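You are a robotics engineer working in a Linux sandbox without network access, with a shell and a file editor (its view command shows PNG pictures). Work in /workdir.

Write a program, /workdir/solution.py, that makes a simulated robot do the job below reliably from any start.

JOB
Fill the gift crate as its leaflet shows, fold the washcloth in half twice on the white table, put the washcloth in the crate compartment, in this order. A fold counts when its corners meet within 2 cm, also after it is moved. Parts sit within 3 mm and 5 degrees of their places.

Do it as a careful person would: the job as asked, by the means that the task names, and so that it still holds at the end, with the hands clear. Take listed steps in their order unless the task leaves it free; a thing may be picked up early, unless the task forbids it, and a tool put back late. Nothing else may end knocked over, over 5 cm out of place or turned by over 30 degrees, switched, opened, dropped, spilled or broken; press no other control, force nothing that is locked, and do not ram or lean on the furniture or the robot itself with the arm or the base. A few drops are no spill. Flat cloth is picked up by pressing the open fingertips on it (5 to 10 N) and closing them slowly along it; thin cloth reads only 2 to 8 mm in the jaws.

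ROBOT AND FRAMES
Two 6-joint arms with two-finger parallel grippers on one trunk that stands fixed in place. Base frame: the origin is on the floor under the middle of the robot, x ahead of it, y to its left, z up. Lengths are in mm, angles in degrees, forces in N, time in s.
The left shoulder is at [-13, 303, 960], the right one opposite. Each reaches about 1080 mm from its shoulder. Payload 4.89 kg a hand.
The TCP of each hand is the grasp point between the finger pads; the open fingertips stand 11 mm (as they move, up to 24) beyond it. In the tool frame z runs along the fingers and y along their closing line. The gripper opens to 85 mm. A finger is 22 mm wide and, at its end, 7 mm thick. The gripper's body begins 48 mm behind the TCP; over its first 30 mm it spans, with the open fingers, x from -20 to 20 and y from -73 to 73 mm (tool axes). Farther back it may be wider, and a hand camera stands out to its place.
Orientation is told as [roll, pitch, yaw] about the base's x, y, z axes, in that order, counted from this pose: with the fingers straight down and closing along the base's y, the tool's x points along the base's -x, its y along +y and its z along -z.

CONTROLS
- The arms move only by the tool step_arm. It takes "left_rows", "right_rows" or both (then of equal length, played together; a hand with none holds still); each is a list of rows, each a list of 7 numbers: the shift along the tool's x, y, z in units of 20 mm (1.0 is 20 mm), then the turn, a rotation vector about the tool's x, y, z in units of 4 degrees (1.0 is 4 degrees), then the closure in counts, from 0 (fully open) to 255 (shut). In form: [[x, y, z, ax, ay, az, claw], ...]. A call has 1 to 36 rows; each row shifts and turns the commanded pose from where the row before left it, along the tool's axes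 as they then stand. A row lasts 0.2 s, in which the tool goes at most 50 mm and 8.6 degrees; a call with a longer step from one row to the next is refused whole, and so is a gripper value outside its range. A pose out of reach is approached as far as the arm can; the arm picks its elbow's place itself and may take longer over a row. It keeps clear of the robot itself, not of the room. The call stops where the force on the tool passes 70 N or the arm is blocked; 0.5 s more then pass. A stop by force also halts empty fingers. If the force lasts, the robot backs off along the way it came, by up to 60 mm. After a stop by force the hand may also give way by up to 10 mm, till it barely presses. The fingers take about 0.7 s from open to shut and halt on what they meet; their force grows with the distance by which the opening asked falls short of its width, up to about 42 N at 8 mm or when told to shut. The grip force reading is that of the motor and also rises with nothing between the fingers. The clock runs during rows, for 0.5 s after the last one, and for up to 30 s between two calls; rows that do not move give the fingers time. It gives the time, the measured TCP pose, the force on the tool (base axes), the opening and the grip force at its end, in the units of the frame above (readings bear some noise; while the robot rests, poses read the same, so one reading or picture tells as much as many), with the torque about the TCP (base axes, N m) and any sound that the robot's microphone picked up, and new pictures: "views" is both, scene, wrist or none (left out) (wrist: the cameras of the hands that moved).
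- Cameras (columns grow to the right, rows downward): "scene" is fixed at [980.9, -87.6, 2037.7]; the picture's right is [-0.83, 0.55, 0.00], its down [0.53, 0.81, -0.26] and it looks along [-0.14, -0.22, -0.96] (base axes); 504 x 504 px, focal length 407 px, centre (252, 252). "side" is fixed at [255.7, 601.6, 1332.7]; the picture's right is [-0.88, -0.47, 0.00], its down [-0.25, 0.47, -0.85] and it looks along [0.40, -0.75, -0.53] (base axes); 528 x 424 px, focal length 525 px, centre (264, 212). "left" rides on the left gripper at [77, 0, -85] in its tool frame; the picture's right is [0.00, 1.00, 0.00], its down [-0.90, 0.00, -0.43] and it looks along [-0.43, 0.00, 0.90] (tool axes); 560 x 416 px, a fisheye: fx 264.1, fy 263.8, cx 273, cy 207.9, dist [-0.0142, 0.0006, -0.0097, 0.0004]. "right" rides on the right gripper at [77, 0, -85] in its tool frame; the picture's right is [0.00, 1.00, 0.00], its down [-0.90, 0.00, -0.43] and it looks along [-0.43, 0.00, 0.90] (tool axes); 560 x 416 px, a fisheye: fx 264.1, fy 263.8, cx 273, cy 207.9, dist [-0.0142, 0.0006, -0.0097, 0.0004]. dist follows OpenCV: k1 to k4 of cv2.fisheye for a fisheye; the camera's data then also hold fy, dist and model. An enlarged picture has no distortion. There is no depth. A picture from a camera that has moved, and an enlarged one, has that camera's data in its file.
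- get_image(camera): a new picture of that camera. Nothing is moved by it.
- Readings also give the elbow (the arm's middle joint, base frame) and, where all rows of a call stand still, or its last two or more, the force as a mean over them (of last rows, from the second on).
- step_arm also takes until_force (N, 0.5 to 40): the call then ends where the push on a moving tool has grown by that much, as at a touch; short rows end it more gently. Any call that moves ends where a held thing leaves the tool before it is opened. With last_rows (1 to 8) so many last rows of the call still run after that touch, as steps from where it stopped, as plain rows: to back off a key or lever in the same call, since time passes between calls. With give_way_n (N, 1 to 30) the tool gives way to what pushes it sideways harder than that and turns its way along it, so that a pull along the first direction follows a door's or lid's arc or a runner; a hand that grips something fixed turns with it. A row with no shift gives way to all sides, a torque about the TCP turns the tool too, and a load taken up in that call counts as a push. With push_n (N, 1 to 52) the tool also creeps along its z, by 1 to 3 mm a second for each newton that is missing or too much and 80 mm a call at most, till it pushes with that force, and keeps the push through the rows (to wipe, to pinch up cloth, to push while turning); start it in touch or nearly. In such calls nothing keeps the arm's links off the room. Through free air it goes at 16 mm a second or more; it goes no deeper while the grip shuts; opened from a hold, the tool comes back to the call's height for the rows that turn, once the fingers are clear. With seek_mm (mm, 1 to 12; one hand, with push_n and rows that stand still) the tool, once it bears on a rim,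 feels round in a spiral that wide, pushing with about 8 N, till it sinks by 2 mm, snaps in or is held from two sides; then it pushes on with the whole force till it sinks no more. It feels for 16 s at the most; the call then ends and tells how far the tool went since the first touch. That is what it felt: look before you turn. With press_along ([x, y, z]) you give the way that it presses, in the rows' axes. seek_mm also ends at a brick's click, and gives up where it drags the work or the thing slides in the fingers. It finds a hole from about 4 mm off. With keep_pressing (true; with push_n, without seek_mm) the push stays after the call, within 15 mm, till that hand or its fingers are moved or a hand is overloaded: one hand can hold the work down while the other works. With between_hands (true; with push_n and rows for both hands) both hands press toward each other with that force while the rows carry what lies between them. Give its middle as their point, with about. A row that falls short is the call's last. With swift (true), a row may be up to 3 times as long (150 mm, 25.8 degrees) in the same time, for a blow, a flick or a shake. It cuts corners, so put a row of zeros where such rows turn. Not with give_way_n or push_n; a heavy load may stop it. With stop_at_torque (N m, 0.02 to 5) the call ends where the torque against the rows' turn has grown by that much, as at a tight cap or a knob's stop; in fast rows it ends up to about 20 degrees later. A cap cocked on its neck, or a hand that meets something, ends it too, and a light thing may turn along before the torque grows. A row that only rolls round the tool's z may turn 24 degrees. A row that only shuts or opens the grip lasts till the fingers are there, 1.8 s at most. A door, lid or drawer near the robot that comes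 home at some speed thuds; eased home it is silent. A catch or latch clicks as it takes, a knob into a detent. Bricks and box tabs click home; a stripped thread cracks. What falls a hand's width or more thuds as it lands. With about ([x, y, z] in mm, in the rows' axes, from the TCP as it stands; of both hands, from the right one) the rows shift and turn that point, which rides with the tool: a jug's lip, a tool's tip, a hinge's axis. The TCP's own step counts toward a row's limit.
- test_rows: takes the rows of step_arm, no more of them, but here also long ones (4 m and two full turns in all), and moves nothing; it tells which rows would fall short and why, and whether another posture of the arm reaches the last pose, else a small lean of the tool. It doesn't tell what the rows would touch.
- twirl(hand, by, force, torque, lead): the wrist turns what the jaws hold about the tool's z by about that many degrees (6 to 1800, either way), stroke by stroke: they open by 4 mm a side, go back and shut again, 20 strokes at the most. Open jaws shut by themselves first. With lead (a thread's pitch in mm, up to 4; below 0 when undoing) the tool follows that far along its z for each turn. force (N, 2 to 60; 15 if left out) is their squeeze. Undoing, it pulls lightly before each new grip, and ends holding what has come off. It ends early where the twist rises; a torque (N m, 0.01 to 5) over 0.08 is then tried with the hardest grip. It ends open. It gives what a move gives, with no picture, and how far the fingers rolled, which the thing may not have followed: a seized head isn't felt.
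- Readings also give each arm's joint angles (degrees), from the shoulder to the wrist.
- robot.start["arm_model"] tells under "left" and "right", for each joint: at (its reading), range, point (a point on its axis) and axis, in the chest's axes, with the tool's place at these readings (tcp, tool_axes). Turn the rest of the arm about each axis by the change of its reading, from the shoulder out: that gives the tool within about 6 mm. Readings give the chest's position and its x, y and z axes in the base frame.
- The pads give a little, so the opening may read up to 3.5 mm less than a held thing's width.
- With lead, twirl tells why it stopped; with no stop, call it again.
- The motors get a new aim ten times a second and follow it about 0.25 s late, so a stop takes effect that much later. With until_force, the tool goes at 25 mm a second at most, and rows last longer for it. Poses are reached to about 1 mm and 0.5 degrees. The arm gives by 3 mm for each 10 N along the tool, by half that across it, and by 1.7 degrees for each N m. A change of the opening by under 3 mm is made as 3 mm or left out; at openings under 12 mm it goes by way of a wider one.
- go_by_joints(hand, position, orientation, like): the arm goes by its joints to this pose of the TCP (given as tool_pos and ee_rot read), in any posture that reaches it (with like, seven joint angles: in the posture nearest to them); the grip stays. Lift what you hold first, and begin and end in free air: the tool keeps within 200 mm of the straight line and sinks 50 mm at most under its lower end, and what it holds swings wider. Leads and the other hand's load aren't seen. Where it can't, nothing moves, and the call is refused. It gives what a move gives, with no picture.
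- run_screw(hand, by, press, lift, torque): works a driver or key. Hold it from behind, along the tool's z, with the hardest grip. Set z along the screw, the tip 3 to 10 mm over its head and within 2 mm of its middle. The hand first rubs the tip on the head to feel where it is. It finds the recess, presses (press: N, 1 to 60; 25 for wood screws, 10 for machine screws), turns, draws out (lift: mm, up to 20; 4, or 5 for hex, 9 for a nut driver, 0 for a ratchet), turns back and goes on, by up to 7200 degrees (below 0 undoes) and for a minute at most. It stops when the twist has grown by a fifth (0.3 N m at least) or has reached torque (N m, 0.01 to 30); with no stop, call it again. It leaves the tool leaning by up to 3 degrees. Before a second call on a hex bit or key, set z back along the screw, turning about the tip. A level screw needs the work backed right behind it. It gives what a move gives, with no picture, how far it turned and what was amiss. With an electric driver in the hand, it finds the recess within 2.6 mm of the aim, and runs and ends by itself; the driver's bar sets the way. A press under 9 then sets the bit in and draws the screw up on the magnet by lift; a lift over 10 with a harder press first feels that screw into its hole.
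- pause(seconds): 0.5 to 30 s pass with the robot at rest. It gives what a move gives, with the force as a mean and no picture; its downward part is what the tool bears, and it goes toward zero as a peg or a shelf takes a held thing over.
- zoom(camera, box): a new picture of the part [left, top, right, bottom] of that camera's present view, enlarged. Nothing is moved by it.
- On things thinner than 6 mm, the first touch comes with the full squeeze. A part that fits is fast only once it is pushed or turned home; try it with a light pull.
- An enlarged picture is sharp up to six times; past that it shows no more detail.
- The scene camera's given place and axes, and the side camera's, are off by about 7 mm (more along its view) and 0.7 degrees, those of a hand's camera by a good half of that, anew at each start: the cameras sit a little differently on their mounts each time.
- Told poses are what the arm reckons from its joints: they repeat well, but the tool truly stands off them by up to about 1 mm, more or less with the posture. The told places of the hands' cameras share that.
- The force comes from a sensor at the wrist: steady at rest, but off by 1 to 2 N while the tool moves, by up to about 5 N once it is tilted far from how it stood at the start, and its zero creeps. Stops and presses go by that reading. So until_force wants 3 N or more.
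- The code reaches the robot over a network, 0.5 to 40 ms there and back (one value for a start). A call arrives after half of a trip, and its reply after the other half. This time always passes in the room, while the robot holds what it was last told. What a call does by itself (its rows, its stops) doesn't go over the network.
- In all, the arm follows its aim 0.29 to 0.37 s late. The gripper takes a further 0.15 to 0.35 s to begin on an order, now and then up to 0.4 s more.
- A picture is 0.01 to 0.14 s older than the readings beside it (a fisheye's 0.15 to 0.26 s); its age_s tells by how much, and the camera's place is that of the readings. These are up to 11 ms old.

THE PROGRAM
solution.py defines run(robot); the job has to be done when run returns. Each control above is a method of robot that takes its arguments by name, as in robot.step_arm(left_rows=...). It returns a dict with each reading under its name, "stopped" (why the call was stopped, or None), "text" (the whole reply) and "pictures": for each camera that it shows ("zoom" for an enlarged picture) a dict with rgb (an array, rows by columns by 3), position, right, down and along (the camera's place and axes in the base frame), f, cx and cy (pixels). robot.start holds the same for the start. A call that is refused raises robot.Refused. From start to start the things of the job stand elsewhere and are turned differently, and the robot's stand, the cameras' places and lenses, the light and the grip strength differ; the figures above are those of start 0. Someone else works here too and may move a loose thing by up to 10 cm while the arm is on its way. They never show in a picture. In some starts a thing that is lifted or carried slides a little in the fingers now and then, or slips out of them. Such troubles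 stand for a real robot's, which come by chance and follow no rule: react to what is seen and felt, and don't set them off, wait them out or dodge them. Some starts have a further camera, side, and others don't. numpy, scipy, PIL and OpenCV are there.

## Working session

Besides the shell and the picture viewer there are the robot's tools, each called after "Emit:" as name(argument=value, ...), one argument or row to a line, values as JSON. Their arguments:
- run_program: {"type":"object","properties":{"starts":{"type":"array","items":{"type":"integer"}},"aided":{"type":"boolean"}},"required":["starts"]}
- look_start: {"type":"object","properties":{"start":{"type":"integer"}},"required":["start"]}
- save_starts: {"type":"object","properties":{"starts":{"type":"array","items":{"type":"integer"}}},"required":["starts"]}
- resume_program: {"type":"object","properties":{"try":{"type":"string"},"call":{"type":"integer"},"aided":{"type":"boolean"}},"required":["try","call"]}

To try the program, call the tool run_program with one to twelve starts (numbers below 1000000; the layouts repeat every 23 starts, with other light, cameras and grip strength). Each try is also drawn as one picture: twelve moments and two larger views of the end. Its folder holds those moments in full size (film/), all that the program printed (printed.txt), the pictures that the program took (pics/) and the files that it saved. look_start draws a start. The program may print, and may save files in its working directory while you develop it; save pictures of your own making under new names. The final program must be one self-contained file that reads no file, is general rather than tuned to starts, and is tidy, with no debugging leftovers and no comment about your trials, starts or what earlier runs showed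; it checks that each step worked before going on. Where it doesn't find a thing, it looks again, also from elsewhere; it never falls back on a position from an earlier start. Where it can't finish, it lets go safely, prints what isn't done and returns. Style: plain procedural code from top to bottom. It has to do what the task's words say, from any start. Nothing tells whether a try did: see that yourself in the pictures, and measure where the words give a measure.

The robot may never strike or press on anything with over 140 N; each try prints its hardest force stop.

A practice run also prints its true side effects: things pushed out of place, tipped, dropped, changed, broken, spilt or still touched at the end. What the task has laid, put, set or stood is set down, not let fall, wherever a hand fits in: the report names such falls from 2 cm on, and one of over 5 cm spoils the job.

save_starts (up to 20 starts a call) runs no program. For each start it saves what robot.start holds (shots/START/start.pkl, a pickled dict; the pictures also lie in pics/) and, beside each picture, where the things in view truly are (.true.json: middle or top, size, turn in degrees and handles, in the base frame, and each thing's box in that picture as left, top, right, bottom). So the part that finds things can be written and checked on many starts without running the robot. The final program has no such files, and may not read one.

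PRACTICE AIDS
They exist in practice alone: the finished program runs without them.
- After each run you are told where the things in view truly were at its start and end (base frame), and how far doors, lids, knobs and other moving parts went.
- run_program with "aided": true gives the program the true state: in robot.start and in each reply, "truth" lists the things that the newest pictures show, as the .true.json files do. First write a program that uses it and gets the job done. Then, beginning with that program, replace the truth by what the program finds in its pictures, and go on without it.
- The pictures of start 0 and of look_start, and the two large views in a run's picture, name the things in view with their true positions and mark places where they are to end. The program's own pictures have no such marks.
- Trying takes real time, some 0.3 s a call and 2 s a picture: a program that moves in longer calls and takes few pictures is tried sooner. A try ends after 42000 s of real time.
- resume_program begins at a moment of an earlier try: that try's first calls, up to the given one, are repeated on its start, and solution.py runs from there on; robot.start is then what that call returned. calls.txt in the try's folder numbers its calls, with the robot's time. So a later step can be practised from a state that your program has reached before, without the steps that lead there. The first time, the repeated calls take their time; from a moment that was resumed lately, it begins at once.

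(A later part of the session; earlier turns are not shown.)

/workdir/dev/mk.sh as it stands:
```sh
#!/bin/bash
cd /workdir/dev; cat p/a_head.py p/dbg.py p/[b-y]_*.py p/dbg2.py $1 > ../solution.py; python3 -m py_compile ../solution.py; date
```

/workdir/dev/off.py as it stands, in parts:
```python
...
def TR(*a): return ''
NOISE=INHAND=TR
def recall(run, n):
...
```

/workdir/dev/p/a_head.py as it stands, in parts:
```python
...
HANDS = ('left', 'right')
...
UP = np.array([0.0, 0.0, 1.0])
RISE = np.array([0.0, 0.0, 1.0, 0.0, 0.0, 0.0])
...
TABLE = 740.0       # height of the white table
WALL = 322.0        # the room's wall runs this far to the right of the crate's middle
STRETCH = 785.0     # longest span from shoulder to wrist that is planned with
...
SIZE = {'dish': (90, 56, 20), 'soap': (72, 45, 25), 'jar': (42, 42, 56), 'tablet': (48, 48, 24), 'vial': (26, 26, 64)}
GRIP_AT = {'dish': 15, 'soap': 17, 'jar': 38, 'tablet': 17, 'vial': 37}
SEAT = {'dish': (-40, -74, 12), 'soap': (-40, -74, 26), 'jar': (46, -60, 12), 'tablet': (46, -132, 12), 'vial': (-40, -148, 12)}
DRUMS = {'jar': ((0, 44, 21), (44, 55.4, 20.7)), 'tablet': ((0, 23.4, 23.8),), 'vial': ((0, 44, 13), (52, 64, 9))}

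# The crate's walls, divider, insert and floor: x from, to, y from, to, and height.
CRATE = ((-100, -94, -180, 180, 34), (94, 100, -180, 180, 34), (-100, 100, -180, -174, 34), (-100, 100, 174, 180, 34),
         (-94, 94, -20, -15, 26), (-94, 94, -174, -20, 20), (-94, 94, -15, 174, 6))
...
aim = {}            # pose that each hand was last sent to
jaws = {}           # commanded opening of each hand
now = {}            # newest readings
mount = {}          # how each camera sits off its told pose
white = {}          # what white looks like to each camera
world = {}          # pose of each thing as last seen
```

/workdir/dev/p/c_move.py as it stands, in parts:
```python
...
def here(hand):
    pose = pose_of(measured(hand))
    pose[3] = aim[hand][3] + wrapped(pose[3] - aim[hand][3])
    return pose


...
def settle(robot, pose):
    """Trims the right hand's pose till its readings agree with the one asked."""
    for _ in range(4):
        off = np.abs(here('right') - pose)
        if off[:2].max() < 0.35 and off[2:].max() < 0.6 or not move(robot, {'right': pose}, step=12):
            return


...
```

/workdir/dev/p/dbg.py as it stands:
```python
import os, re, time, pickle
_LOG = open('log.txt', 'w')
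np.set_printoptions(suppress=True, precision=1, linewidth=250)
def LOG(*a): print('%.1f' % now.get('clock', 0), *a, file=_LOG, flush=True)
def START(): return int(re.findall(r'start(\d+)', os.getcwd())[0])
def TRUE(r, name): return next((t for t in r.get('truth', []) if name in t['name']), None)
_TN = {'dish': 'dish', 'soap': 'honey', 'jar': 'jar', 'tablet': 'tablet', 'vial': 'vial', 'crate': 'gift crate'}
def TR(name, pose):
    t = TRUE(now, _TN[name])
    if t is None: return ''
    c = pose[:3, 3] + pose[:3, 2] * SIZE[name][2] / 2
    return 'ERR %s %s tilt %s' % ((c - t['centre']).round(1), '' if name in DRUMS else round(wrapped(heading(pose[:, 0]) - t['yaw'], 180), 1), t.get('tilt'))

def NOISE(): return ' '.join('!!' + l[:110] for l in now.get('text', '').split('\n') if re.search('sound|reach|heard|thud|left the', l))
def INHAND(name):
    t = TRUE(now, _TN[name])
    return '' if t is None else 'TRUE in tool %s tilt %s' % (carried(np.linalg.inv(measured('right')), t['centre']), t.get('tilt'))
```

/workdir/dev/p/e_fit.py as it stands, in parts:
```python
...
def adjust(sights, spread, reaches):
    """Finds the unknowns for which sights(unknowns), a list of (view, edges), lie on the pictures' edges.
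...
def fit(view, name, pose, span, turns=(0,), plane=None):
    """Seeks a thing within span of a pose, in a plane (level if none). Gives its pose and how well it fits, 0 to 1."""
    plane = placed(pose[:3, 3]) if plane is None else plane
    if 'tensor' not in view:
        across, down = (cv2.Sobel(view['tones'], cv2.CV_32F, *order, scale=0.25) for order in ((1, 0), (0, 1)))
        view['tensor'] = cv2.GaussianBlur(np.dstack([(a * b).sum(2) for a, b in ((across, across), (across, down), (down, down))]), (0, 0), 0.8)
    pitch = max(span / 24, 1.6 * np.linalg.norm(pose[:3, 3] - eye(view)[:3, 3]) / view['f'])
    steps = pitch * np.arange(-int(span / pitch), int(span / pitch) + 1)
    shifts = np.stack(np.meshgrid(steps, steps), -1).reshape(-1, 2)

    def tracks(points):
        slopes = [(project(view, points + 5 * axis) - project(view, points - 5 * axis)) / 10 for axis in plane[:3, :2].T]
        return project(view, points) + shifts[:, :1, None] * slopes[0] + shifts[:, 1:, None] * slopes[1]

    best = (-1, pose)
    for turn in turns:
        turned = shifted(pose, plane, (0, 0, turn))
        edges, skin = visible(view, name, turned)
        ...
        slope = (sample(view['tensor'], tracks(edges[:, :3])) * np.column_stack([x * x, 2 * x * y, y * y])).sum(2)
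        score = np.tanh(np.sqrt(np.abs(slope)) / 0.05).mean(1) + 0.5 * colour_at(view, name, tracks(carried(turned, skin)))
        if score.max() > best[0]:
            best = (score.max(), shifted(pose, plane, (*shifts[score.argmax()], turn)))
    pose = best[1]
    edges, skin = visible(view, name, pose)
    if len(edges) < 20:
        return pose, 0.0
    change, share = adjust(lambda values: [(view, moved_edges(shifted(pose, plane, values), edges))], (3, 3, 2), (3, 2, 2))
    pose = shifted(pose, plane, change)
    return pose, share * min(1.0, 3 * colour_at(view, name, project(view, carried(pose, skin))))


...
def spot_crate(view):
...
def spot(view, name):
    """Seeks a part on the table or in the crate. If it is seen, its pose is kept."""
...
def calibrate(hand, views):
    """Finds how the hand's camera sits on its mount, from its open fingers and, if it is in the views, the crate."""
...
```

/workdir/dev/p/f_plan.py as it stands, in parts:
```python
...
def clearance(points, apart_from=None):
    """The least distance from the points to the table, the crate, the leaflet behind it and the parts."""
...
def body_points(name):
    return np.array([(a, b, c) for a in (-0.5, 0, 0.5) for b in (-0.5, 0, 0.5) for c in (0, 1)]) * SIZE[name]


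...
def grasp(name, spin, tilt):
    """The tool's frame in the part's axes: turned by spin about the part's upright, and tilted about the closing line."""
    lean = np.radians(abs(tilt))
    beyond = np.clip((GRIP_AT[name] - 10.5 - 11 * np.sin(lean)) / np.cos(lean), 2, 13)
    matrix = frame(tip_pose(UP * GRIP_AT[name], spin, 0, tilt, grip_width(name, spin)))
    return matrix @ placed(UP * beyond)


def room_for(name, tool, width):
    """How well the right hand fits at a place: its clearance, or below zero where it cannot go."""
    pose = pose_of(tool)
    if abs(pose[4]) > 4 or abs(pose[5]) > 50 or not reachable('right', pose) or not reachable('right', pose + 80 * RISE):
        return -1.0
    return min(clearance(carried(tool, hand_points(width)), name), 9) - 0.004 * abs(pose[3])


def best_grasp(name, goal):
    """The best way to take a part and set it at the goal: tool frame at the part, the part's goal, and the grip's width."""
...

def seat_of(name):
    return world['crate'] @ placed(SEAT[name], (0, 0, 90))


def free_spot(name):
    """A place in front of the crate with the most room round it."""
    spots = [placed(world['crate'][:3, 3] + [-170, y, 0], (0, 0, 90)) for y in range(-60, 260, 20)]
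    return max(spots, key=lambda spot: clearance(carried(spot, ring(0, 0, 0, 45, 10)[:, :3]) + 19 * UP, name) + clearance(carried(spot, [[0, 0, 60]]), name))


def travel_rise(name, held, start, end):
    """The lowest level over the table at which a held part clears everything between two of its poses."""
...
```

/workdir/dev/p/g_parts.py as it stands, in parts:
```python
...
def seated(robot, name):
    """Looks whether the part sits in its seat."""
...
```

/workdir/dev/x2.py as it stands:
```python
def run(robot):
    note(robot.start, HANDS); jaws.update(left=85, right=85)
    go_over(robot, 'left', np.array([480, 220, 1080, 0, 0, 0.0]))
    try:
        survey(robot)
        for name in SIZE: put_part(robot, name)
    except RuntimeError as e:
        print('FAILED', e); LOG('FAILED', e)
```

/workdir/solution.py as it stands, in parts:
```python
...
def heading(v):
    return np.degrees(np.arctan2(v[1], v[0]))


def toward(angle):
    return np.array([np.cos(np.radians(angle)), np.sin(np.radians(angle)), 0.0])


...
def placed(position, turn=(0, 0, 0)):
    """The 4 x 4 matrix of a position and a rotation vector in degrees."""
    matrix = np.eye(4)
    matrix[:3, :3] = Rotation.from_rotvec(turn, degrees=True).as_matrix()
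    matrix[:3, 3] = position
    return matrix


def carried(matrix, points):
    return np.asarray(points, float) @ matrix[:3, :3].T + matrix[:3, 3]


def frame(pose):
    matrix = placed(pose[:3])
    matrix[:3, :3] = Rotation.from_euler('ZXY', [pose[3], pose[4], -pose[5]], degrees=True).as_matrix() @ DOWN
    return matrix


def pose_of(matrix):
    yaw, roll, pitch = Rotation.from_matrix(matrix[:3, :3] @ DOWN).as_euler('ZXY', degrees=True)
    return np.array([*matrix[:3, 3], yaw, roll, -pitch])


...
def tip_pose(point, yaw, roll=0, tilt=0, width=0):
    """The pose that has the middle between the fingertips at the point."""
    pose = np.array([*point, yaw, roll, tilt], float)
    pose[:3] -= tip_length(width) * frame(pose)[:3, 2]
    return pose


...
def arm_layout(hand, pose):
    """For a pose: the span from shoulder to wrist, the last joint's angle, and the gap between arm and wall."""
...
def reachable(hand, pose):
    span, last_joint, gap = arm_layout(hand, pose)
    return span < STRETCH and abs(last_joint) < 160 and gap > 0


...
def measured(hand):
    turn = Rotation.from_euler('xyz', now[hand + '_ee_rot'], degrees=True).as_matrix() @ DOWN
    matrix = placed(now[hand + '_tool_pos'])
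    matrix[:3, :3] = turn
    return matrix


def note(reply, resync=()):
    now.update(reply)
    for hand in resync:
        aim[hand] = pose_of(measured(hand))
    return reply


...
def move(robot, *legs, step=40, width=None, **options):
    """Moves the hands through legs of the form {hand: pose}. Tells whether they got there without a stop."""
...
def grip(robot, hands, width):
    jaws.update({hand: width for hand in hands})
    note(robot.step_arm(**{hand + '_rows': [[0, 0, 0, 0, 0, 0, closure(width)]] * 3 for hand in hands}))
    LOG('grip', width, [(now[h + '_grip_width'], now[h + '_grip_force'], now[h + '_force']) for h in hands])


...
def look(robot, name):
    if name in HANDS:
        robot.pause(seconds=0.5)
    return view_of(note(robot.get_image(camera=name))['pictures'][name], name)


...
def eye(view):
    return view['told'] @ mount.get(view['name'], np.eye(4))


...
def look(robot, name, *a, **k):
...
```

```bash
cd /workdir/dev; python3 - <<'E'
def sub(f,a,b,cnt=1):
    s=open(f).read(); assert a in s,(f,a); open(f,'w').write(s.replace(a,b) if cnt==0 else s.replace(a,b,cnt))
sub('p/e_fit.py','''    """Seeks a thing within span of a pose, in a plane (level if none). Gives its pose and how well it fits, 0 to 1."""
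''','''    """Seeks a thing within span (one, or one per axis) of a pose, in a plane that is level if none is given.

    Gives its pose and how well it fits, from 0 to 1.
    """
    span = np.broadcast_to(span, 2)
''')
sub('p/e_fit.py','''    pitch = max(span / 24, 1.6 * np.linalg.norm(pose[:3, 3] - eye(view)[:3, 3]) / view['f'])
    steps = pitch * np.arange(-int(span / pitch), int(span / pitch) + 1)
    shifts = np.stack(np.meshgrid(steps, steps), -1).reshape(-1, 2)
''','''    pitch = max(span.max() / 24, 1.6 * np.linalg.norm(pose[:3, 3] - eye(view)[:3, 3]) / view['f'])
    shifts = np.stack(np.meshgrid(*[pitch * np.arange(-count, count + 1) for count in span // pitch]), -1).reshape(-1, 2)
''')
sub('p/e_fit.py',"edges))], (3, 3, 2), (3, 2, 2))","edges))], spread, (3, 2, 2))")
sub('p/e_fit.py',"    change, share = adjust(lambda","    spread = (*np.clip(span, 0.01, 3), 2 if len(turns) > 1 else 0.01)\n    change, share = adjust(lambda")
sub('p/f_plan.py',"(GRIP_AT[name] - 10.5 - 11","(GRIP_AT[name] - 9.5 - 11")
sub('p/f_plan.py',"reachable('right', pose + 80 * RISE)","reachable('right', pose + 60 * RISE)")
sub('p/f_plan.py','''def seat_of(name):
    return world['crate'] @ placed(SEAT[name], (0, 0, 90))
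''','''def seat_of(name):
    if name == 'soap':
        return world['crate'] @ seated['dish'] @ placed(UP * 14)
    return world['crate'] @ placed(SEAT[name], (0, 0, 90))
''')
sub('p/a_head.py',"world = {}          # pose of each thing as last seen\n","world = {}          # pose of each thing as last seen\nseated = {}         # pose, in the crate's axes, of each part that sits in its seat\n")
sub('p/a_head.py',"'soap': (-40, -74, 26), ","")
sub('p/a_head.py',"\n# The crate's walls","NUDGES = ((0, 0), (0, 0), (1.2, 0), (-1.2, 0), (0, 1.2), (0, -1.2), (2.2, 0), (-2.2, 0))\n\n# The crate's walls")
open('p/g_parts.py','w').write('''
# ---------------------------------------------------------------- looking round

def go_over(robot, hand, pose, level=880, **options):
    """Takes an empty hand to a pose by way of a level that clears everything on the table."""
    way = [here(hand), np.array(pose, float)]
    way[1:1] = [end + RISE * (level - end[2]) for end in way if end[2] < level - 3]
    return move(robot, *[{hand: leg} for leg in way[1:]], step=45, **options)


def viewpoint(hand, target, yaw, distance, least_tilt=0):
    """A pose within reach from which the hand's camera has the target in the free part of its picture."""
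    for tilt in range(least_tilt, 50, 5):
        pose = np.array([0, 0, 0, yaw, 0, tilt], float)
        pose[:3] = target - carried(frame(pose), np.array([77, 0, -85]) + distance * np.array([-0.26, 0, 0.966]))
        if arm_layout(hand, pose)[0] < STRETCH - 10:
            break
    return pose


def look_at(robot, hand, target, yaw, distance, least_tilt=0):
    go_over(robot, hand, viewpoint(hand, target, yaw, distance, least_tilt), level=865, width=85)
    return look(robot, hand)


def find_crate(robot):
    if spot_crate(look(robot, 'scene')):
        return
    for target in ((880, -350), (880, -200), (800, -450)):
        if spot_crate(look_at(robot, 'right', np.array([*target, TABLE]), 0, 430, 5)):
            return
    raise RuntimeError('the crate is not to be seen')


def track_crate(view):
    """Updates the crate's pose from a close picture, and with it the poses of the parts in it."""
    pose, quality = fit(view, 'crate', world['crate'], 12, np.arange(-4, 5, 2))
    LOG('track crate', pose[:2, 3], round(heading(pose[:, 0]), 2), 'q %.2f' % quality, TRC(pose))
    if quality > 0.45:
        world['crate'] = pose
        world.update({name: pose @ seat for name, seat in seated.items()})
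    return quality > 0.45


def find_part(robot, name):
    for offset, yaw in (((-120, -60), 0), ((-60, -200), -50), ((-120, 230), 0), ((-40, -60), 60), ((-100, 120), -60)):
        if spot(look_at(robot, 'right', world['crate'][:3, 3] + [*offset, 0], yaw, 300, 10), name):
            return
    raise RuntimeError('the %s is not to be seen' % name)


def survey(robot):
    """Finds the crate, calibrates the right hand's camera on it, and notes where the parts stand."""
    for _ in range(3):
        find_crate(robot)
        views = [look_at(robot, 'right', world['crate'][:3, 3] + [-50, 0, 0], 0, 380, 5)]
        mount.pop('right', None)
        calibrate('right', views)
        if not spot_crate(views[0]):
            continue
        views += [look_at(robot, 'right', world['crate'][:3, 3] + [-35, -60, 20], yaw, 260) for yaw in (80, -80)]
        quality = calibrate('right', views[:1] + views)
        LOG('calibrated', quality, mount['right'][:3, 3], Rotation.from_matrix(mount['right'][:3, :3]).as_rotvec(degrees=True).round(2).tolist(), world['crate'][:2, 3], heading(world['crate'][:, 0]))
        if quality > 0.65:
            for name in SIZE:
                if not any(spot(view, name) for view in views):
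                    find_part(robot, name)
            return
    raise RuntimeError('the crate cannot be measured')


# ---------------------------------------------------------------- filling the crate

def drag_clear(robot, name):
    """Draws a part that the fingers do not fit round into the open, with the shut fingertips on its top."""
    top = carried(world[name], UP * (SIZE[name][2] - 6 * (name == 'dish')))
    outline = carried(world[name], body_points(name)) * (1 - UP) + UP * (TABLE + 19)
    ways = [45 * toward(angle) for angle in range(0, 360, 15)]
    ways = [way for way in ways if (top + way - world['crate'][:3, 3])[0] > -200]
    way = max(ways, key=lambda way: sum(min(clearance(outline + share * way, name), (outline + share * way - world['crate'][:3, 3])[:, 1].min() + WALL - 30) for share in (0.3, 0.6, 1)))
    poses = [tip_pose(top + 3 * UP, yaw, 0, tilt) for tilt in (0, 15, 30) for yaw in range(-90, 91, 15)]
    pose = max(poses, key=lambda pose: room_for(name, frame(pose), 0) - 0.05 * pose[5])
    LOG('DRAG', name, way, pose)
    go_over(robot, 'right', pose + 12 * RISE, width=0)
    move(robot, {'right': pose - 10 * RISE}, step=2, until_force=3)
    move(robot, {'right': here('right') + [*way, 0, 0, 0]}, step=5, push_n=6, press_along=[float(value) for value in -measured('right')[2, :3]])
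    move(robot, {'right': here('right') + 60 * RISE}, step=20)
    del world[name]


def approach(robot, name):
    """Brings the open hand over a part and looks again, till the part is where the hand expects it.

    Gives the grasp, and the free spot to go by if no one grasp serves at both ends.
    """
    for _ in range(8):
        if name not in world:
            find_part(robot, name)
        plan, stopover = best_grasp(name, seat_of(name)), None
        if plan is None:
            stopover = free_spot(name)
            plan = best_grasp(name, stopover)
        if plan is None:
            drag_clear(robot, name)
            continue
        tool, spin, width = plan
        go_over(robot, 'right', pose_of(tool) + RISE * (SIZE[name][2] - GRIP_AT[name] + 40), width=min(width + 16, 85))
        view, expected = look(robot, 'right'), world.pop(name)
        pose, quality = fit(view, name, expected, 14, (0,) if name in DRUMS else np.arange(-9, 10, 3))
        LOG('close', name, pose[:3, 3], round(heading(pose[:, 0]), 1), 'q %.2f' % quality, TR(name, pose))
        if quality > 0.45:
            world[name] = pose
            tool = pose @ np.linalg.inv(expected) @ tool
            if room_for(name, tool, min(width + 16, 85)) > 1.5:
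                return tool, spin, width, stopover
        else:
            spot(view, name)
    raise RuntimeError('the %s cannot be reached' % name)


def take(robot, name, tool, width):
    """Grips the part. Gives its pose in tool axes, or None if the grip does not read right."""
    pose = pose_of(tool)
    move(robot, {'right': np.array([*pose[:2], here('right')[2], *pose[3:]])})
    if move(robot, {'right': pose}, step=5, until_force=6):
        settle(robot, pose)
        held = np.linalg.inv(tool) @ world[name]
        grip(robot, ['right'], width - 8)
        if -4.5 < now['right_grip_width'] - width < 2:
            check_hold(look(robot, 'right'), name, held)
            return held
    return None


def check_hold(view, name, held):
    """Measures how the part now sits between the fingers. Gives None if it is not there."""
    tool = view['tool']
    pivot = tool @ placed(UP * 10, (90, 0, 0))
    pose3, quality3 = fit(view, name, tool @ held, 12, np.arange(-16, 17, 4), pivot)
    new3 = np.linalg.inv(tool) @ pose3
    pose, quality = fit(view, name, tool @ held, (8, 0), plane=placed((0, 0, 0), (0, 0, here('right')[3])))
    new = np.linalg.inv(tool) @ pose
    LOG('hold', name, 'shift', (new[:3, 3] - held[:3, 3])[::2], 'q %.2f' % quality, '| 3dof', (new3[:3, 3] - held[:3, 3])[::2], Rotation.from_matrix(new3[:3, :3] @ held[:3, :3].T).as_rotvec(degrees=True)[1].round(1), 'q %.2f' % quality3, TR(name, pose), INHAND(name))
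    return new if quality > 0.35 else new3 if quality3 > 0.35 else None


def lower(robot, pose):
    """Lowers the right hand till what it holds bears on something. Gives how far over the pose that is."""
    move(robot, {'right': pose - 2 * RISE}, step=1.2, until_force=3)
    LOG('lowered, above %.1f' % (here('right')[2] - pose[2]))
    return here('right')[2] - pose[2]


def insert(robot, name, held, turned):
    """Lowers the held part into its seat. Where it meets the rim it is lifted, measured again and tried a little aside."""
    for nudge in NUDGES:
        move(robot, {'right': pose_of(seat_of(name) @ turned @ np.linalg.inv(held)) + 14 * RISE}, step=12)
        view = look(robot, 'right')
        track_crate(view)
        held = check_hold(view, name, held)
        if held is None:
            return
        pose = pose_of(seat_of(name) @ turned @ np.linalg.inv(held))
        pose[:3] += nudge[0] * toward(pose[3]) + nudge[1] * toward(pose[3] + 90)
        settle(robot, pose + 12 * RISE)
        if lower(robot, pose) < 3.5:
            return


def shift_part(robot, name):
    """Takes the part once and sets it down. Tells whether it was taken to its seat."""
    tool, spin, width, stopover = approach(robot, name)
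    held = take(robot, name, tool, width)
    if held is not None:
        turned = placed((0, 0, 0), (0, 0, spin))
        goal = seat_of(name) if stopover is None else stopover
        lifted, over = travel_rise(name, held, here('right'), pose_of(goal @ turned @ np.linalg.inv(held)))
        move(robot, {'right': lifted}, {'right': over}, step=25)
        view = look(robot, 'right')
        held = check_hold(view, name, held) if now['right_grip_width'] > width - 4.6 else None
    del world[name]
    if held is not None and stopover is None:
        track_crate(view)
        insert(robot, name, held, turned)
    elif held is not None:
        pose = pose_of(stopover @ turned @ np.linalg.inv(held))
        move(robot, {'right': pose + 12 * RISE}, step=12)
        lower(robot, pose)
        world[name] = stopover
    grip(robot, ['right'], min(max(width + 7, jaws['right']), 85))
    move(robot, {'right': here('right') + RISE * max(20, 850 - here('right')[2])}, step=20)
    return held is not None and stopover is None


def check_seat(robot, name):
    """Looks from two sides whether the part sits down in its seat, and notes it if so."""
    equations, offsets, turns = [], [], []
    for yaw in sorted((-42, 42), key=lambda yaw: abs(yaw - aim['right'][3])):
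        view = look_at(robot, 'right', seat_of(name)[:3, 3], yaw, 220, 20)
        track_crate(view)
        pose, quality = fit(view, name, seat_of(name), 9, (0,) if name in DRUMS else np.arange(-6, 7, 3))
        LOG('seat view', name, 'q %.2f' % quality, (np.linalg.inv(seat_of(name)) @ pose)[:2, 3], TR(name, pose))
        if quality < 0.4:
            return False
        camera = carried(np.linalg.inv(seat_of(name)), eye(view)[:3, 3])
        equations += [[1, 0, -camera[0] / camera[2]], [0, 1, -camera[1] / camera[2]]]
        offsets += list((np.linalg.inv(seat_of(name)) @ pose)[:2, 3])
        turns.append(heading((np.linalg.inv(seat_of(name)) @ pose)[:, 0]))
    x, y, height = np.linalg.lstsq(equations, offsets, rcond=None)[0]
    LOG('SEATED?', name, np.array([x, y, height, np.mean(turns)]), 'true-seat', TR(name, seat_of(name)))
    if np.hypot(x, y) > 3.5 or height > 2.2 or abs(np.mean(turns)) > 4:
        return False
    x, y = np.clip([x, y], -1, 1)
    seated[name] = np.linalg.inv(world['crate']) @ seat_of(name) @ placed((x, y, 0), (0, 0, np.mean(turns)))
    world[name] = world['crate'] @ seated[name]
    return True


def put_part(robot, name):
    for _ in range(6):
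        if shift_part(robot, name) and check_seat(robot, name):
            return
    raise RuntimeError('the %s does not go into its place' % name)
''')
open('p/dbg.py','a').write('''
def TRC(pose):
    t = TRUE(now, 'gift crate')
    return '' if t is None else 'true %s %s' % (t.get('centre', t.get('top')), t.get('yaw'))
''')
sub('off.py','NOISE=INHAND=TR','NOISE=INHAND=TRC=TR')
sub('x2.py',"note(robot.start, HANDS); jaws","now.update(robot.start); aim.update({h: pose_of(measured(h)) for h in HANDS}); jaws")
E
./mk.sh x2.py; python3 -m pyflakes ../solution.py 2>/dev/null | head
```

```text
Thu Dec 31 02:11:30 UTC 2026
```

Emit:
run_program(
  starts=[0,1,2,3,4,5,6,7,8,9,10,11],
  aided=true,
)

```text
start 0: the program ran to its end; ended at 150 s after 91 calls; force stops 0; side effects: none; picture: runs/011_start0/film.png
truly, at the start (base frame, mm): bamboo soap dish middle [684.0, -185.0, 750.0], turned 104.0 degrees; honey soap middle [850.0, -731.0, 752.0], turned -32.0 degrees; bath salts jar middle [703.0, -341.0, 768.0], turned 4.0 degrees; pink bath tablet middle [732.0, -722.0, 752.0], turned -116.0 degrees; bath oil vial middle [708.0, -474.0, 772.0], turned 135.0 degrees; washcloth middle [859.0, -31.0, 758.0], its own corners [[918.0, 10.0, 743.0], [956.0, -85.0, 743.0], [727.0, -36.0, 743.0], [871.0, 104.0, 743.0]], 36% lying open; white table top [980.0, -272.0, 740.0], turned -90.0 degrees; crate compartment top [875.0, -388.0, 746.0], turned -90.0 degrees
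truly, at the end (base frame, mm): bamboo soap dish middle [913.0, -426.0, 762.0], turned -89.0 degrees; honey soap middle [850.0, -731.0, 752.0], turned -32.0 degrees; bath salts jar middle [703.0, -341.0, 768.0], turned 4.0 degrees; pink bath tablet middle [732.0, -722.0, 752.0], turned -116.0 degrees; bath oil vial middle [708.0, -474.0, 772.0], turned 135.0 degrees; washcloth middle [859.0, -31.0, 758.0], its own corners [[918.0, 10.0, 743.0], [956.0, -85.0, 743.0], [727.0, -36.0, 743.0], [871.0, 104.0, 743.0]], 36% lying open; white table top [980.0, -272.0, 740.0], turned -90.0 degrees; crate compartment top [948.0, -273.0, 746.0], turned -89.0 degrees; gift crate middle [950.0, -352.0, 757.0], turned -89.0 degrees; gift set leaflet middle [1169.0, -301.0, 873.0], turned -84.0 degrees; batch card middle [790.0, 390.0, 890.0], turned -87.0 degrees
FAILED the dish cannot be reached

start 1: the program ran to its end; ended at 151 s after 101 calls; force stops 0; side effects: none; picture: runs/011_start1/film.png
truly, at the start (base frame, mm): bamboo soap dish middle [736.0, -215.0, 750.0], turned -86.0 degrees; honey soap middle [703.0, -386.0, 752.0], turned -83.0 degrees; bath salts jar middle [862.0, -731.0, 768.0], turned 65.0 degrees; pink bath tablet middle [744.0, -728.0, 752.0], turned 180.0 degrees; bath oil vial middle [688.0, -492.0, 772.0], turned 118.0 degrees; washcloth middle [779.0, 17.0, 756.0], its own corners [[854.0, 31.0, 745.0], [850.0, -79.0, 743.0], [650.0, 73.0, 743.0], [846.0, 132.0, 744.0]], 39% lying open; white table top [980.0, -272.0, 740.0], turned -90.0 degrees; crate compartment top [875.0, -388.0, 746.0], turned -90.0 degrees; gift crate middle [875.0, -467.0, 757.0], turned -90.0 degrees
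truly, at the end (base frame, mm): bamboo soap dish middle [905.0, -394.0, 762.0], turned -85.0 degrees; honey soap middle [703.0, -386.0, 752.0], turned -83.0 degrees; bath salts jar middle [862.0, -731.0, 768.0], turned 65.0 degrees; pink bath tablet middle [744.0, -728.0, 752.0], turned 180.0 degrees; bath oil vial middle [688.0, -492.0, 772.0], turned 118.0 degrees; washcloth middle [779.0, 17.0, 756.0], its own corners [[854.0, 31.0, 745.0], [850.0, -79.0, 743.0], [650.0, 73.0, 743.0], [846.0, 132.0, 744.0]], 39% lying open; white table top [980.0, -272.0, 740.0], turned -90.0 degrees; crate compartment top [930.0, -239.0, 746.0], turned -85.0 degrees; gift crate middle [937.0, -318.0, 757.0], turned -85.0 degrees; gift set leaflet middle [1177.0, -353.0, 873.0], turned -83.0 degrees; batch card middle [790.0, 390.0, 890.0], turned -87.0 degrees
FAILED the dish cannot be reached

start 2: the program ran to its end; ended at 11 s after 13 calls; force stops 0; side effects: none; picture: runs/011_start2/film.png
truly, at the start (base frame, mm): bamboo soap dish middle [779.0, -6.0, 750.0], turned 65.0 degrees; honey soap middle [695.0, -178.0, 752.0], turned -125.0 degrees; bath salts jar middle [666.0, -364.0, 768.0], turned 46.0 degrees; pink bath tablet middle [660.0, -442.0, 752.0], turned -105.0 degrees; bath oil vial middle [741.0, -456.0, 772.0], turned 100.0 degrees; washcloth middle [834.0, 189.0, 758.0], its own corners [[918.0, 191.0, 750.0], [907.0, 99.0, 743.0], [715.0, 239.0, 743.0], [897.0, 303.0, 744.0]], 35% lying open; white table top [980.0, -72.0, 740.0], turned -90.0 degrees; crate compartment top [875.0, -188.0, 746.0], turned -90.0 degrees
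truly, at the end (base frame, mm): bamboo soap dish middle [779.0, -6.0, 750.0], turned 65.0 degrees; honey soap middle [695.0, -178.0, 752.0], turned -125.0 degrees; bath salts jar middle [666.0, -364.0, 768.0], turned 46.0 degrees; pink bath tablet middle [660.0, -442.0, 752.0], turned -105.0 degrees; bath oil vial middle [741.0, -456.0, 772.0], turned 100.0 degrees; washcloth middle [834.0, 189.0, 758.0], its own corners [[918.0, 191.0, 750.0], [907.0, 99.0, 743.0], [715.0, 239.0, 743.0], [897.0, 303.0, 744.0]], 35% lying open; white table top [980.0, -72.0, 740.0], turned -90.0 degrees; crate compartment top [875.0, -188.0, 746.0], turned -90.0 degrees; gift crate middle [875.0, -267.0, 757.0], turned -90.0 degrees; gift set leaflet middle [1103.0, -200.0, 873.0], turned -93.0 degrees
FAILED the crate cannot be measured

start 3: the program ran to its end; ended at 140 s after 97 calls; force stops 2, the hardest at 96 N; side effects: none; picture: runs/011_start3/film.png
truly, at the start (base frame, mm): bamboo soap dish middle [696.0, -9.0, 750.0], turned -51.0 degrees; honey soap middle [706.0, -205.0, 752.0], turned 1.0 degrees; bath salts jar middle [701.0, -285.0, 768.0], turned -41.0 degrees; pink bath tablet middle [784.0, -518.0, 752.0], turned -50.0 degrees; bath oil vial middle [723.0, -437.0, 772.0], turned 60.0 degrees; washcloth middle [840.0, 161.0, 756.0], its own corners [[928.0, 139.0, 743.0], [894.0, 48.0, 743.0], [711.0, 232.0, 743.0], [927.0, 267.0, 743.0]], 43% lying open; white table top [980.0, -72.0, 740.0], turned -90.0 degrees; crate compartment top [875.0, -188.0, 746.0], turned -90.0 degrees; gift crate middle [875.0, -267.0, 757.0], turned -90.0 degrees
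truly, at the end (base frame, mm): bamboo soap dish middle [804.0, -203.0, 769.0], turned -90.0 degrees; honey soap middle [706.0, -205.0, 752.0], turned 1.0 degrees; bath salts jar middle [701.0, -285.0, 768.0], turned -41.0 degrees; pink bath tablet middle [784.0, -518.0, 752.0], turned -50.0 degrees; bath oil vial middle [723.0, -437.0, 772.0], turned 60.0 degrees; washcloth middle [840.0, 161.0, 756.0], its own corners [[928.0, 139.0, 743.0], [894.0, 48.0, 743.0], [711.0, 232.0, 743.0], [927.0, 267.0, 743.0]], 43% lying open; white table top [980.0, -72.0, 740.0], turned -90.0 degrees; crate compartment top [873.0, -188.0, 746.0], turned -90.0 degrees; gift crate middle [873.0, -267.0, 757.0], turned -90.0 degrees; gift set leaflet middle [1150.0, -96.0, 873.0], turned -104.0 degrees
FAILED the dish cannot be reached

start 4: the program ran to its end; ended at 203 s after 138 calls; force stops 0; side effects: none; picture: runs/011_start4/film.png
truly, at the start (base frame, mm): bamboo soap dish middle [666.0, 27.0, 750.0], turned 88.0 degrees; honey soap middle [707.0, -218.0, 752.0], turned 119.0 degrees; bath salts jar middle [694.0, -532.0, 768.0], turned -173.0 degrees; pink bath tablet middle [710.0, -446.0, 752.0], turned -163.0 degrees; bath oil vial middle [657.0, -352.0, 772.0], turned -169.0 degrees; washcloth middle [802.0, 160.0, 758.0], its own corners [[859.0, 180.0, 743.0], [884.0, 75.0, 743.0], [663.0, 187.0, 744.0], [857.0, 279.0, 744.0]], 40% lying open; white table top [980.0, -72.0, 740.0], turned -90.0 degrees; crate compartment top [875.0, -188.0, 746.0], turned -90.0 degrees; gift crate middle [875.0, -267.0, 757.0], turned -90.0 degrees
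truly, at the end (base frame, mm): bamboo soap dish middle [928.0, -236.0, 762.0], turned -87.0 degrees; honey soap middle [707.0, -218.0, 752.0], turned 119.0 degrees; bath salts jar middle [694.0, -532.0, 768.0], turned -173.0 degrees; pink bath tablet middle [710.0, -446.0, 752.0], turned -163.0 degrees; bath oil vial middle [657.0, -352.0, 772.0], turned -169.0 degrees; washcloth middle [802.0, 160.0, 758.0], its own corners [[859.0, 180.0, 743.0], [884.0, 75.0, 743.0], [663.0, 187.0, 744.0], [857.0, 279.0, 744.0]], 40% lying open; white table top [980.0, -72.0, 740.0], turned -90.0 degrees; crate compartment top [961.0, -81.0, 746.0], turned -87.0 degrees; gift crate middle [965.0, -161.0, 757.0], turned -87.0 degrees; gift set leaflet middle [1188.0, -152.0, 873.0], turned -90.0 degrees
FAILED the dish cannot be reached

start 5: the program ran to its end; ended at 166 s after 97 calls; force stops 0; side effects: none; picture: runs/011_start5/film.png
truly, at the start (base frame, mm): bamboo soap dish middle [764.0, -178.0, 750.0], turned -118.0 degrees; honey soap middle [771.0, -320.0, 752.0], turned -83.0 degrees; bath salts jar middle [773.0, -431.0, 768.0], turned 150.0 degrees; pink bath tablet middle [834.0, -576.0, 752.0], turned -141.0 degrees; bath oil vial middle [705.0, -284.0, 772.0], turned 5.0 degrees; washcloth middle [844.0, 84.0, 757.0], its own corners [[926.0, 101.0, 743.0], [926.0, -1.0, 743.0], [718.0, 132.0, 743.0], [895.0, 196.0, 744.0]], 36% lying open; white table top [1030.0, -122.0, 740.0], turned -90.0 degrees; crate compartment top [925.0, -238.0, 746.0], turned -90.0 degrees; gift crate middle [925.0, -317.0, 757.0], turned -90.0 degrees
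truly, at the end (base frame, mm): bamboo soap dish middle [953.0, -290.0, 762.0], turned 93.0 degrees; honey soap middle [771.0, -320.0, 752.0], turned -83.0 degrees; bath salts jar middle [773.0, -431.0, 768.0], turned 150.0 degrees; pink bath tablet middle [834.0, -576.0, 752.0], turned -141.0 degrees; bath oil vial middle [705.0, -284.0, 772.0], turned 5.0 degrees; washcloth middle [844.0, 84.0, 757.0], its own corners [[926.0, 101.0, 743.0], [926.0, -1.0, 743.0], [718.0, 132.0, 743.0], [895.0, 196.0, 744.0]], 36% lying open; white table top [1030.0, -122.0, 740.0], turned -90.0 degrees; crate compartment top [984.0, -135.0, 746.0], turned -87.0 degrees; gift crate middle [988.0, -215.0, 757.0], turned -87.0 degrees; gift set leaflet middle [1203.0, -284.0, 873.0], turned -86.0 degrees
FAILED the dish cannot be reached

start 6: the program ran to its end; ended at 44 s after 31 calls; force stops 0; side effects: none; picture: runs/011_start6/film.png
truly, at the start (base frame, mm): bamboo soap dish middle [680.0, -5.0, 750.0], turned 1.0 degrees; honey soap middle [712.0, -303.0, 752.0], turned 154.0 degrees; bath salts jar middle [856.0, -491.0, 768.0], turned -9.0 degrees; pink bath tablet middle [734.0, -497.0, 752.0], turned 13.0 degrees; bath oil vial middle [656.0, -426.0, 772.0], turned 33.0 degrees; washcloth middle [884.0, 158.0, 760.0], its own corners [[962.0, 188.0, 743.0], [973.0, 87.0, 743.0], [755.0, 180.0, 743.0], [905.0, 290.0, 743.0]], 35% lying open; white table top [980.0, -72.0, 740.0], turned -90.0 degrees; crate compartment top [875.0, -188.0, 746.0], turned -90.0 degrees; gift crate middle [875.0, -267.0, 757.0], turned -90.0 degrees
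truly, at the end (base frame, mm): bamboo soap dish middle [680.0, -5.0, 750.0], turned 1.0 degrees; honey soap middle [712.0, -303.0, 752.0], turned 154.0 degrees; bath salts jar middle [856.0, -491.0, 768.0], turned -9.0 degrees; pink bath tablet middle [734.0, -497.0, 752.0], turned 13.0 degrees; bath oil vial middle [656.0, -426.0, 772.0], turned 33.0 degrees; washcloth middle [884.0, 158.0, 760.0], its own corners [[962.0, 188.0, 743.0], [973.0, 87.0, 743.0], [755.0, 180.0, 743.0], [905.0, 290.0, 743.0]], 35% lying open; white table top [980.0, -72.0, 740.0], turned -90.0 degrees; crate compartment top [875.0, -188.0, 746.0], turned -90.0 degrees; gift crate middle [875.0, -267.0, 757.0], turned -90.0 degrees; gift set leaflet middle [1091.0, -113.0, 873.0], turned -90.0 degrees
FAILED the crate cannot be measured

start 7: the program ran to its end; ended at 202 s after 137 calls; force stops 0; side effects: none; picture: runs/011_start7/film.png
truly, at the start (base frame, mm): bamboo soap dish middle [710.0, -274.0, 750.0], turned -67.0 degrees; honey soap middle [707.0, -393.0, 752.0], turned 112.0 degrees; bath salts jar middle [705.0, -115.0, 768.0], turned 9.0 degrees; pink bath tablet middle [909.0, -632.0, 752.0], turned -88.0 degrees; bath oil vial middle [679.0, -479.0, 772.0], turned -107.0 degrees; washcloth middle [850.0, 43.0, 757.0], its own corners [[935.0, 75.0, 744.0], [955.0, -14.0, 743.0], [706.0, 34.0, 743.0], [869.0, 176.0, 744.0]], 42% lying open; white table top [980.0, -172.0, 740.0], turned -90.0 degrees; crate compartment top [875.0, -288.0, 746.0], turned -90.0 degrees; gift crate middle [875.0, -367.0, 757.0], turned -90.0 degrees
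truly, at the end (base frame, mm): bamboo soap dish middle [907.0, -305.0, 762.0], turned -93.0 degrees; honey soap middle [707.0, -393.0, 752.0], turned 112.0 degrees; bath salts jar middle [705.0, -115.0, 768.0], turned 9.0 degrees; pink bath tablet middle [909.0, -632.0, 752.0], turned -88.0 degrees; bath oil vial middle [679.0, -479.0, 772.0], turned -107.0 degrees; washcloth middle [850.0, 43.0, 757.0], its own corners [[935.0, 75.0, 744.0], [955.0, -14.0, 743.0], [706.0, 34.0, 743.0], [869.0, 176.0, 744.0]], 42% lying open; white table top [980.0, -172.0, 740.0], turned -90.0 degrees; crate compartment top [954.0, -155.0, 746.0], turned -93.0 degrees; gift crate middle [950.0, -234.0, 757.0], turned -93.0 degrees; gift set leaflet middle [1152.0, -398.0, 873.0], turned -92.0 degrees
FAILED the dish does not go into its place

start 8: the program ran to its end; ended at 11 s after 13 calls; force stops 0; side effects: none; picture: runs/011_start8/film.png
truly, at the start (base frame, mm): bamboo soap dish middle [696.0, -109.0, 750.0], turned 131.0 degrees; honey soap middle [775.0, -635.0, 752.0], turned -77.0 degrees; bath salts jar middle [702.0, -294.0, 768.0], turned -76.0 degrees; pink bath tablet middle [715.0, -498.0, 752.0], turned -92.0 degrees; bath oil vial middle [730.0, -439.0, 772.0], turned -80.0 degrees; washcloth middle [835.0, 79.0, 757.0], its own corners [[912.0, 131.0, 746.0], [951.0, 40.0, 743.0], [694.0, 50.0, 743.0], [818.0, 208.0, 744.0]], 39% lying open; white table top [980.0, -172.0, 740.0], turned -90.0 degrees; crate compartment top [875.0, -288.0, 746.0], turned -90.0 degrees; gift crate middle [875.0, -367.0, 757.0], turned -90.0 degrees
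truly, at the end (base frame, mm): bamboo soap dish middle [696.0, -109.0, 750.0], turned 131.0 degrees; honey soap middle [775.0, -635.0, 752.0], turned -77.0 degrees; bath salts jar middle [702.0, -294.0, 768.0], turned -76.0 degrees; pink bath tablet middle [715.0, -498.0, 752.0], turned -92.0 degrees; bath oil vial middle [730.0, -439.0, 772.0], turned -80.0 degrees; washcloth middle [835.0, 79.0, 757.0], its own corners [[912.0, 131.0, 746.0], [951.0, 40.0, 743.0], [694.0, 50.0, 743.0], [818.0, 208.0, 744.0]], 39% lying open; white table top [980.0, -172.0, 740.0], turned -90.0 degrees; crate compartment top [875.0, -288.0, 746.0], turned -90.0 degrees; gift crate middle [875.0, -367.0, 757.0], turned -90.0 degrees; gift set leaflet middle [1148.0, -397.0, 873.0], turned -85.0 degrees
FAILED the crate cannot be measured

start 9: the program ran to its end; ended at 227 s after 141 calls; force stops 0; side effects: none; picture: runs/011_start9/film.png
truly, at the start (base frame, mm): bamboo soap dish middle [702.0, 44.0, 750.0], turned -117.0 degrees; honey soap middle [708.0, -312.0, 752.0], turned -123.0 degrees; bath salts jar middle [814.0, -505.0, 768.0], turned -148.0 degrees; pink bath tablet middle [689.0, -520.0, 752.0], turned 158.0 degrees; bath oil vial middle [721.0, -440.0, 772.0], turned 78.0 degrees; washcloth middle [865.0, 165.0, 758.0], its own corners [[941.0, 203.0, 743.0], [966.0, 128.0, 751.0], [731.0, 161.0, 744.0], [889.0, 283.0, 744.0]], 35% lying open; white table top [980.0, -72.0, 740.0], turned -90.0 degrees; crate compartment top [875.0, -188.0, 746.0], turned -90.0 degrees; gift crate middle [875.0, -267.0, 757.0], turned -90.0 degrees
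truly, at the end (base frame, mm): bamboo soap dish middle [897.0, -211.0, 762.0], turned 92.0 degrees; honey soap middle [708.0, -312.0, 752.0], turned -123.0 degrees; bath salts jar middle [814.0, -505.0, 768.0], turned -148.0 degrees; pink bath tablet middle [689.0, -520.0, 752.0], turned 158.0 degrees; bath oil vial middle [721.0, -440.0, 772.0], turned 78.0 degrees; washcloth middle [865.0, 165.0, 758.0], its own corners [[941.0, 203.0, 743.0], [966.0, 128.0, 751.0], [731.0, 161.0, 744.0], [889.0, 283.0, 744.0]], 35% lying open; white table top [980.0, -72.0, 740.0], turned -90.0 degrees; crate compartment top [932.0, -57.0, 746.0], turned -88.0 degrees; gift crate middle [934.0, -137.0, 757.0], turned -88.0 degrees; gift set leaflet middle [1182.0, -184.0, 873.0], turned -84.0 degrees
FAILED the dish does not go into its place

start 10: the program ran to its end; ended at 151 s after 91 calls; force stops 0; side effects: none; picture: runs/011_start10/film.png
truly, at the start (base frame, mm): bamboo soap dish middle [747.0, -120.0, 750.0], turned 70.0 degrees; honey soap middle [697.0, -323.0, 752.0], turned -118.0 degrees; bath salts jar middle [713.0, -663.0, 768.0], turned 114.0 degrees; pink bath tablet middle [681.0, -581.0, 752.0], turned -63.0 degrees; bath oil vial middle [711.0, -515.0, 772.0], turned -73.0 degrees; washcloth middle [888.0, 36.0, 758.0], its own corners [[974.0, 62.0, 747.0], [992.0, -8.0, 754.0], [752.0, 20.0, 744.0], [916.0, 152.0, 744.0]], 36% lying open; white table top [980.0, -172.0, 740.0], turned -90.0 degrees; crate compartment top [875.0, -288.0, 746.0], turned -90.0 degrees; batch card middle [790.0, 490.0, 890.0], turned -87.0 degrees
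truly, at the end (base frame, mm): bamboo soap dish middle [923.0, -318.0, 762.0], turned 101.0 degrees; honey soap middle [697.0, -323.0, 752.0], turned -118.0 degrees; bath salts jar middle [713.0, -663.0, 768.0], turned 114.0 degrees; pink bath tablet middle [681.0, -581.0, 752.0], turned -63.0 degrees; bath oil vial middle [711.0, -515.0, 772.0], turned -73.0 degrees; washcloth middle [888.0, 36.0, 758.0], its own corners [[974.0, 62.0, 747.0], [992.0, -8.0, 754.0], [752.0, 20.0, 744.0], [916.0, 152.0, 744.0]], 36% lying open; white table top [980.0, -172.0, 740.0], turned -90.0 degrees; crate compartment top [932.0, -161.0, 746.0], turned -79.0 degrees; gift crate middle [947.0, -239.0, 757.0], turned -79.0 degrees; gift set leaflet middle [1156.0, -218.0, 873.0], turned -77.0 degrees
FAILED the dish cannot be reached

start 11: the program ran to its end; ended at 155 s after 95 calls; force stops 0; side effects: none; picture: runs/011_start11/film.png
truly, at the start (base frame, mm): bamboo soap dish middle [712.0, -161.0, 750.0], turned 60.0 degrees; honey soap middle [726.0, -348.0, 752.0], turned 85.0 degrees; bath salts jar middle [710.0, -457.0, 768.0], turned 15.0 degrees; pink bath tablet middle [644.0, -447.0, 752.0], turned 179.0 degrees; bath oil vial middle [720.0, -634.0, 772.0], turned 53.0 degrees; washcloth middle [864.0, 34.0, 757.0], its own corners [[938.0, 84.0, 743.0], [978.0, -5.0, 743.0], [736.0, 22.0, 743.0], [834.0, 168.0, 743.0]], 37% lying open; white table top [980.0, -172.0, 740.0], turned -90.0 degrees; crate compartment top [875.0, -288.0, 746.0], turned -90.0 degrees; gift crate middle [875.0, -367.0, 757.0], turned -90.0 degrees
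truly, at the end (base frame, mm): bamboo soap dish middle [917.0, -400.0, 762.0], turned -88.0 degrees; honey soap middle [726.0, -348.0, 752.0], turned 85.0 degrees; bath salts jar middle [710.0, -457.0, 768.0], turned 15.0 degrees; pink bath tablet middle [644.0, -447.0, 752.0], turned 179.0 degrees; bath oil vial middle [720.0, -634.0, 772.0], turned 53.0 degrees; washcloth middle [864.0, 34.0, 757.0], its own corners [[938.0, 84.0, 743.0], [978.0, -5.0, 743.0], [736.0, 22.0, 743.0], [834.0, 168.0, 743.0]], 37% lying open; white table top [980.0, -172.0, 740.0], turned -90.0 degrees; crate compartment top [953.0, -246.0, 746.0], turned -88.0 degrees; gift crate middle [955.0, -326.0, 757.0], turned -88.0 degrees; gift set leaflet middle [1167.0, -194.0, 873.0], turned -82.0 degrees
FAILED the dish cannot be reached
```

```bash
cd /workdir/runs; cut -c1-200 011_start2/log.txt | sed 's/np.float64//g'| head -24;  echo; grep -v "move\|look" 011_start1/log.txt | sed 's/np.float64//g' | cut -c1-200 | sed -n 9,30p
```

```text
1.8 move [('l', [480.0, 220.0, 1080.0, 0.0, 0.0, 0.0], [-0.3, -0.4, 0.4, 0.0, 0.0, -0.0], [0.2, 0.1, -0.3], [-0.02, 0.03, 0.02], 85.3)]   
1.8 look 1 scene
1.8 crate scene [ 853.1 -283.2] 6.074160755433474 [(0.5036319612590799), (0.38256658595641646)]
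4.5 move [('r', [756.8, -283.2, 1019.1, 0.0, 0.0, 5.0], [-0.2, -1.0, 0.6, -0.1, 0.1, -0.1], [0.1, 0.9, -0.2], [-0.13, 0.02, -0.01], 85.3)]   
4.5 look 2 right
4.5 crate right [ 890.8 -254. ] 13.998389386741254 [(0.24438902743142144), (0.1791044776119403)]
4.5 look 3 scene
4.5 crate scene [ 859.6 -276.9] 4.555239652587138 [(0.5036319612590799), (0.4092009685230024)]
7.6 move [('r', [763.3, -276.9, 1019.1, 0.0, 0.0, 5.0], [0.4, 0.7, -0.5, -0.1, 0.1, -0.1], [-0.2, 0.1, -0.1], [-0.03, -0.04, 0.01], 85.3)]   
7.6 look 4 right
7.6 crate right [ 906.7 -255.5] 16.48557571217251 [(0.2892768079800499), (0.2125)]
7.6 look 5 scene
7.6 crate scene [ 853.3 -283.2] 6.564211034970627 [(0.5060532687651331), (0.3704600484261501)]
9.9 move [('r', [757.0, -283.2, 1019.1, 0.0, 0.0, 5.0], [-0.3, 0.4, -0.4, 0.5, -0.4, 0.0], [-0.2, 0.9, -0.8], [-0.14, -0.02, -0.01], 85.3)]   
9.9 look 6 right
9.9 crate right [ 904.1 -256. ] 16.217275853544834 [(0.23690773067331672), (0.1725)]
9.9 FAILED the crate cannot be measured

14.4 grasp dish 5.79491783496075 ((180, 0, (8.653820313747389), (2.7410975212133617)),)
18.3 close dish [ 735.4 -215.2  740. ] 93.9 q 0.98 ERR [-0.6 -0.2  0. ] -0.1 tilt 0
26.9 grip 48 [(56.0, 30.3, [-0.2, 0.1, 0.1])] 
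26.9 hold dish shift [ 0.1 -0. ] q 0.88 | 3dof [-0.3  0.7] -0.8 q 0.82 ERR [ 0.5 -0.2  0.3] -0.2 tilt 0 TRUE in tool [ 0.4 -0.5 19. ] tilt 0
31.9 hold dish shift [ 1. -0.] q 0.72 | 3dof [-0.2  1.4] -1.2 q 0.72 ERR [ 0.3 -0.2  0. ] 0.4 tilt 0 TRUE in tool [ 1.2 -0.4 18.7] tilt 0
31.9 track crate [ 873.9 -466.6] 0.32 q 0.78 true [875.0, -467.0, 757.0] -90.0
34.1 track crate [ 874.1 -466.8] 0.36 q 0.86 true [875.0, -467.0, 757.0] -90.0
34.1 hold dish shift [-0.8 -0. ] q 0.84 | 3dof [-0.9  0.1] -0.4 q 0.81 ERR [ 0.2 -0.3  0.1] 0.3 tilt 1 TRUE in tool [ 0.5 -0.4 18.8] tilt 1
41.6 lowered, above 0.5
43.2 grip 63 [(63.3, 0.1, [-0.4, 0.0, 0.4])] 
47.0 track crate [ 873.8 -466.3] 0.36 q 0.91 true [875.0, -467.0, 757.0] -90.0
47.0 seat view dish q 1.00 [0.5 0.3] ERR [-0.1  0.9  0. ] 0.4 tilt 0
51.2 track crate [ 873.6 -466.6] 0.22 q 0.84 true [875.0, -467.0, 757.0] -90.0
51.2 seat view dish q 0.64 [8.9 5.1] ERR [-5.2  9.1  0. ] 0.7 tilt 0
51.2 SEATED? dish [4.8 7.4 8.9 0.3] true-seat ERR [-0.1  0.3  0. ] 0.2 tilt 0
54.4 spot dish right [ 840.5 -538.5  740. ] 91.1 full 0.72 q 0.60
54.4 grasp dish -inf ()
54.4 grasp dish -inf ()
54.4 DRAG dish [45.  0.  0.] [ 834.5 -548.9  777.8   60.     0.    30. ]
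66.3 spot dish right [ 876.3 -532.9  740. ] 88.2 full 0.69 q 0.56
66.3 grasp dish -inf ()
66.3 grasp dish -inf ()
```

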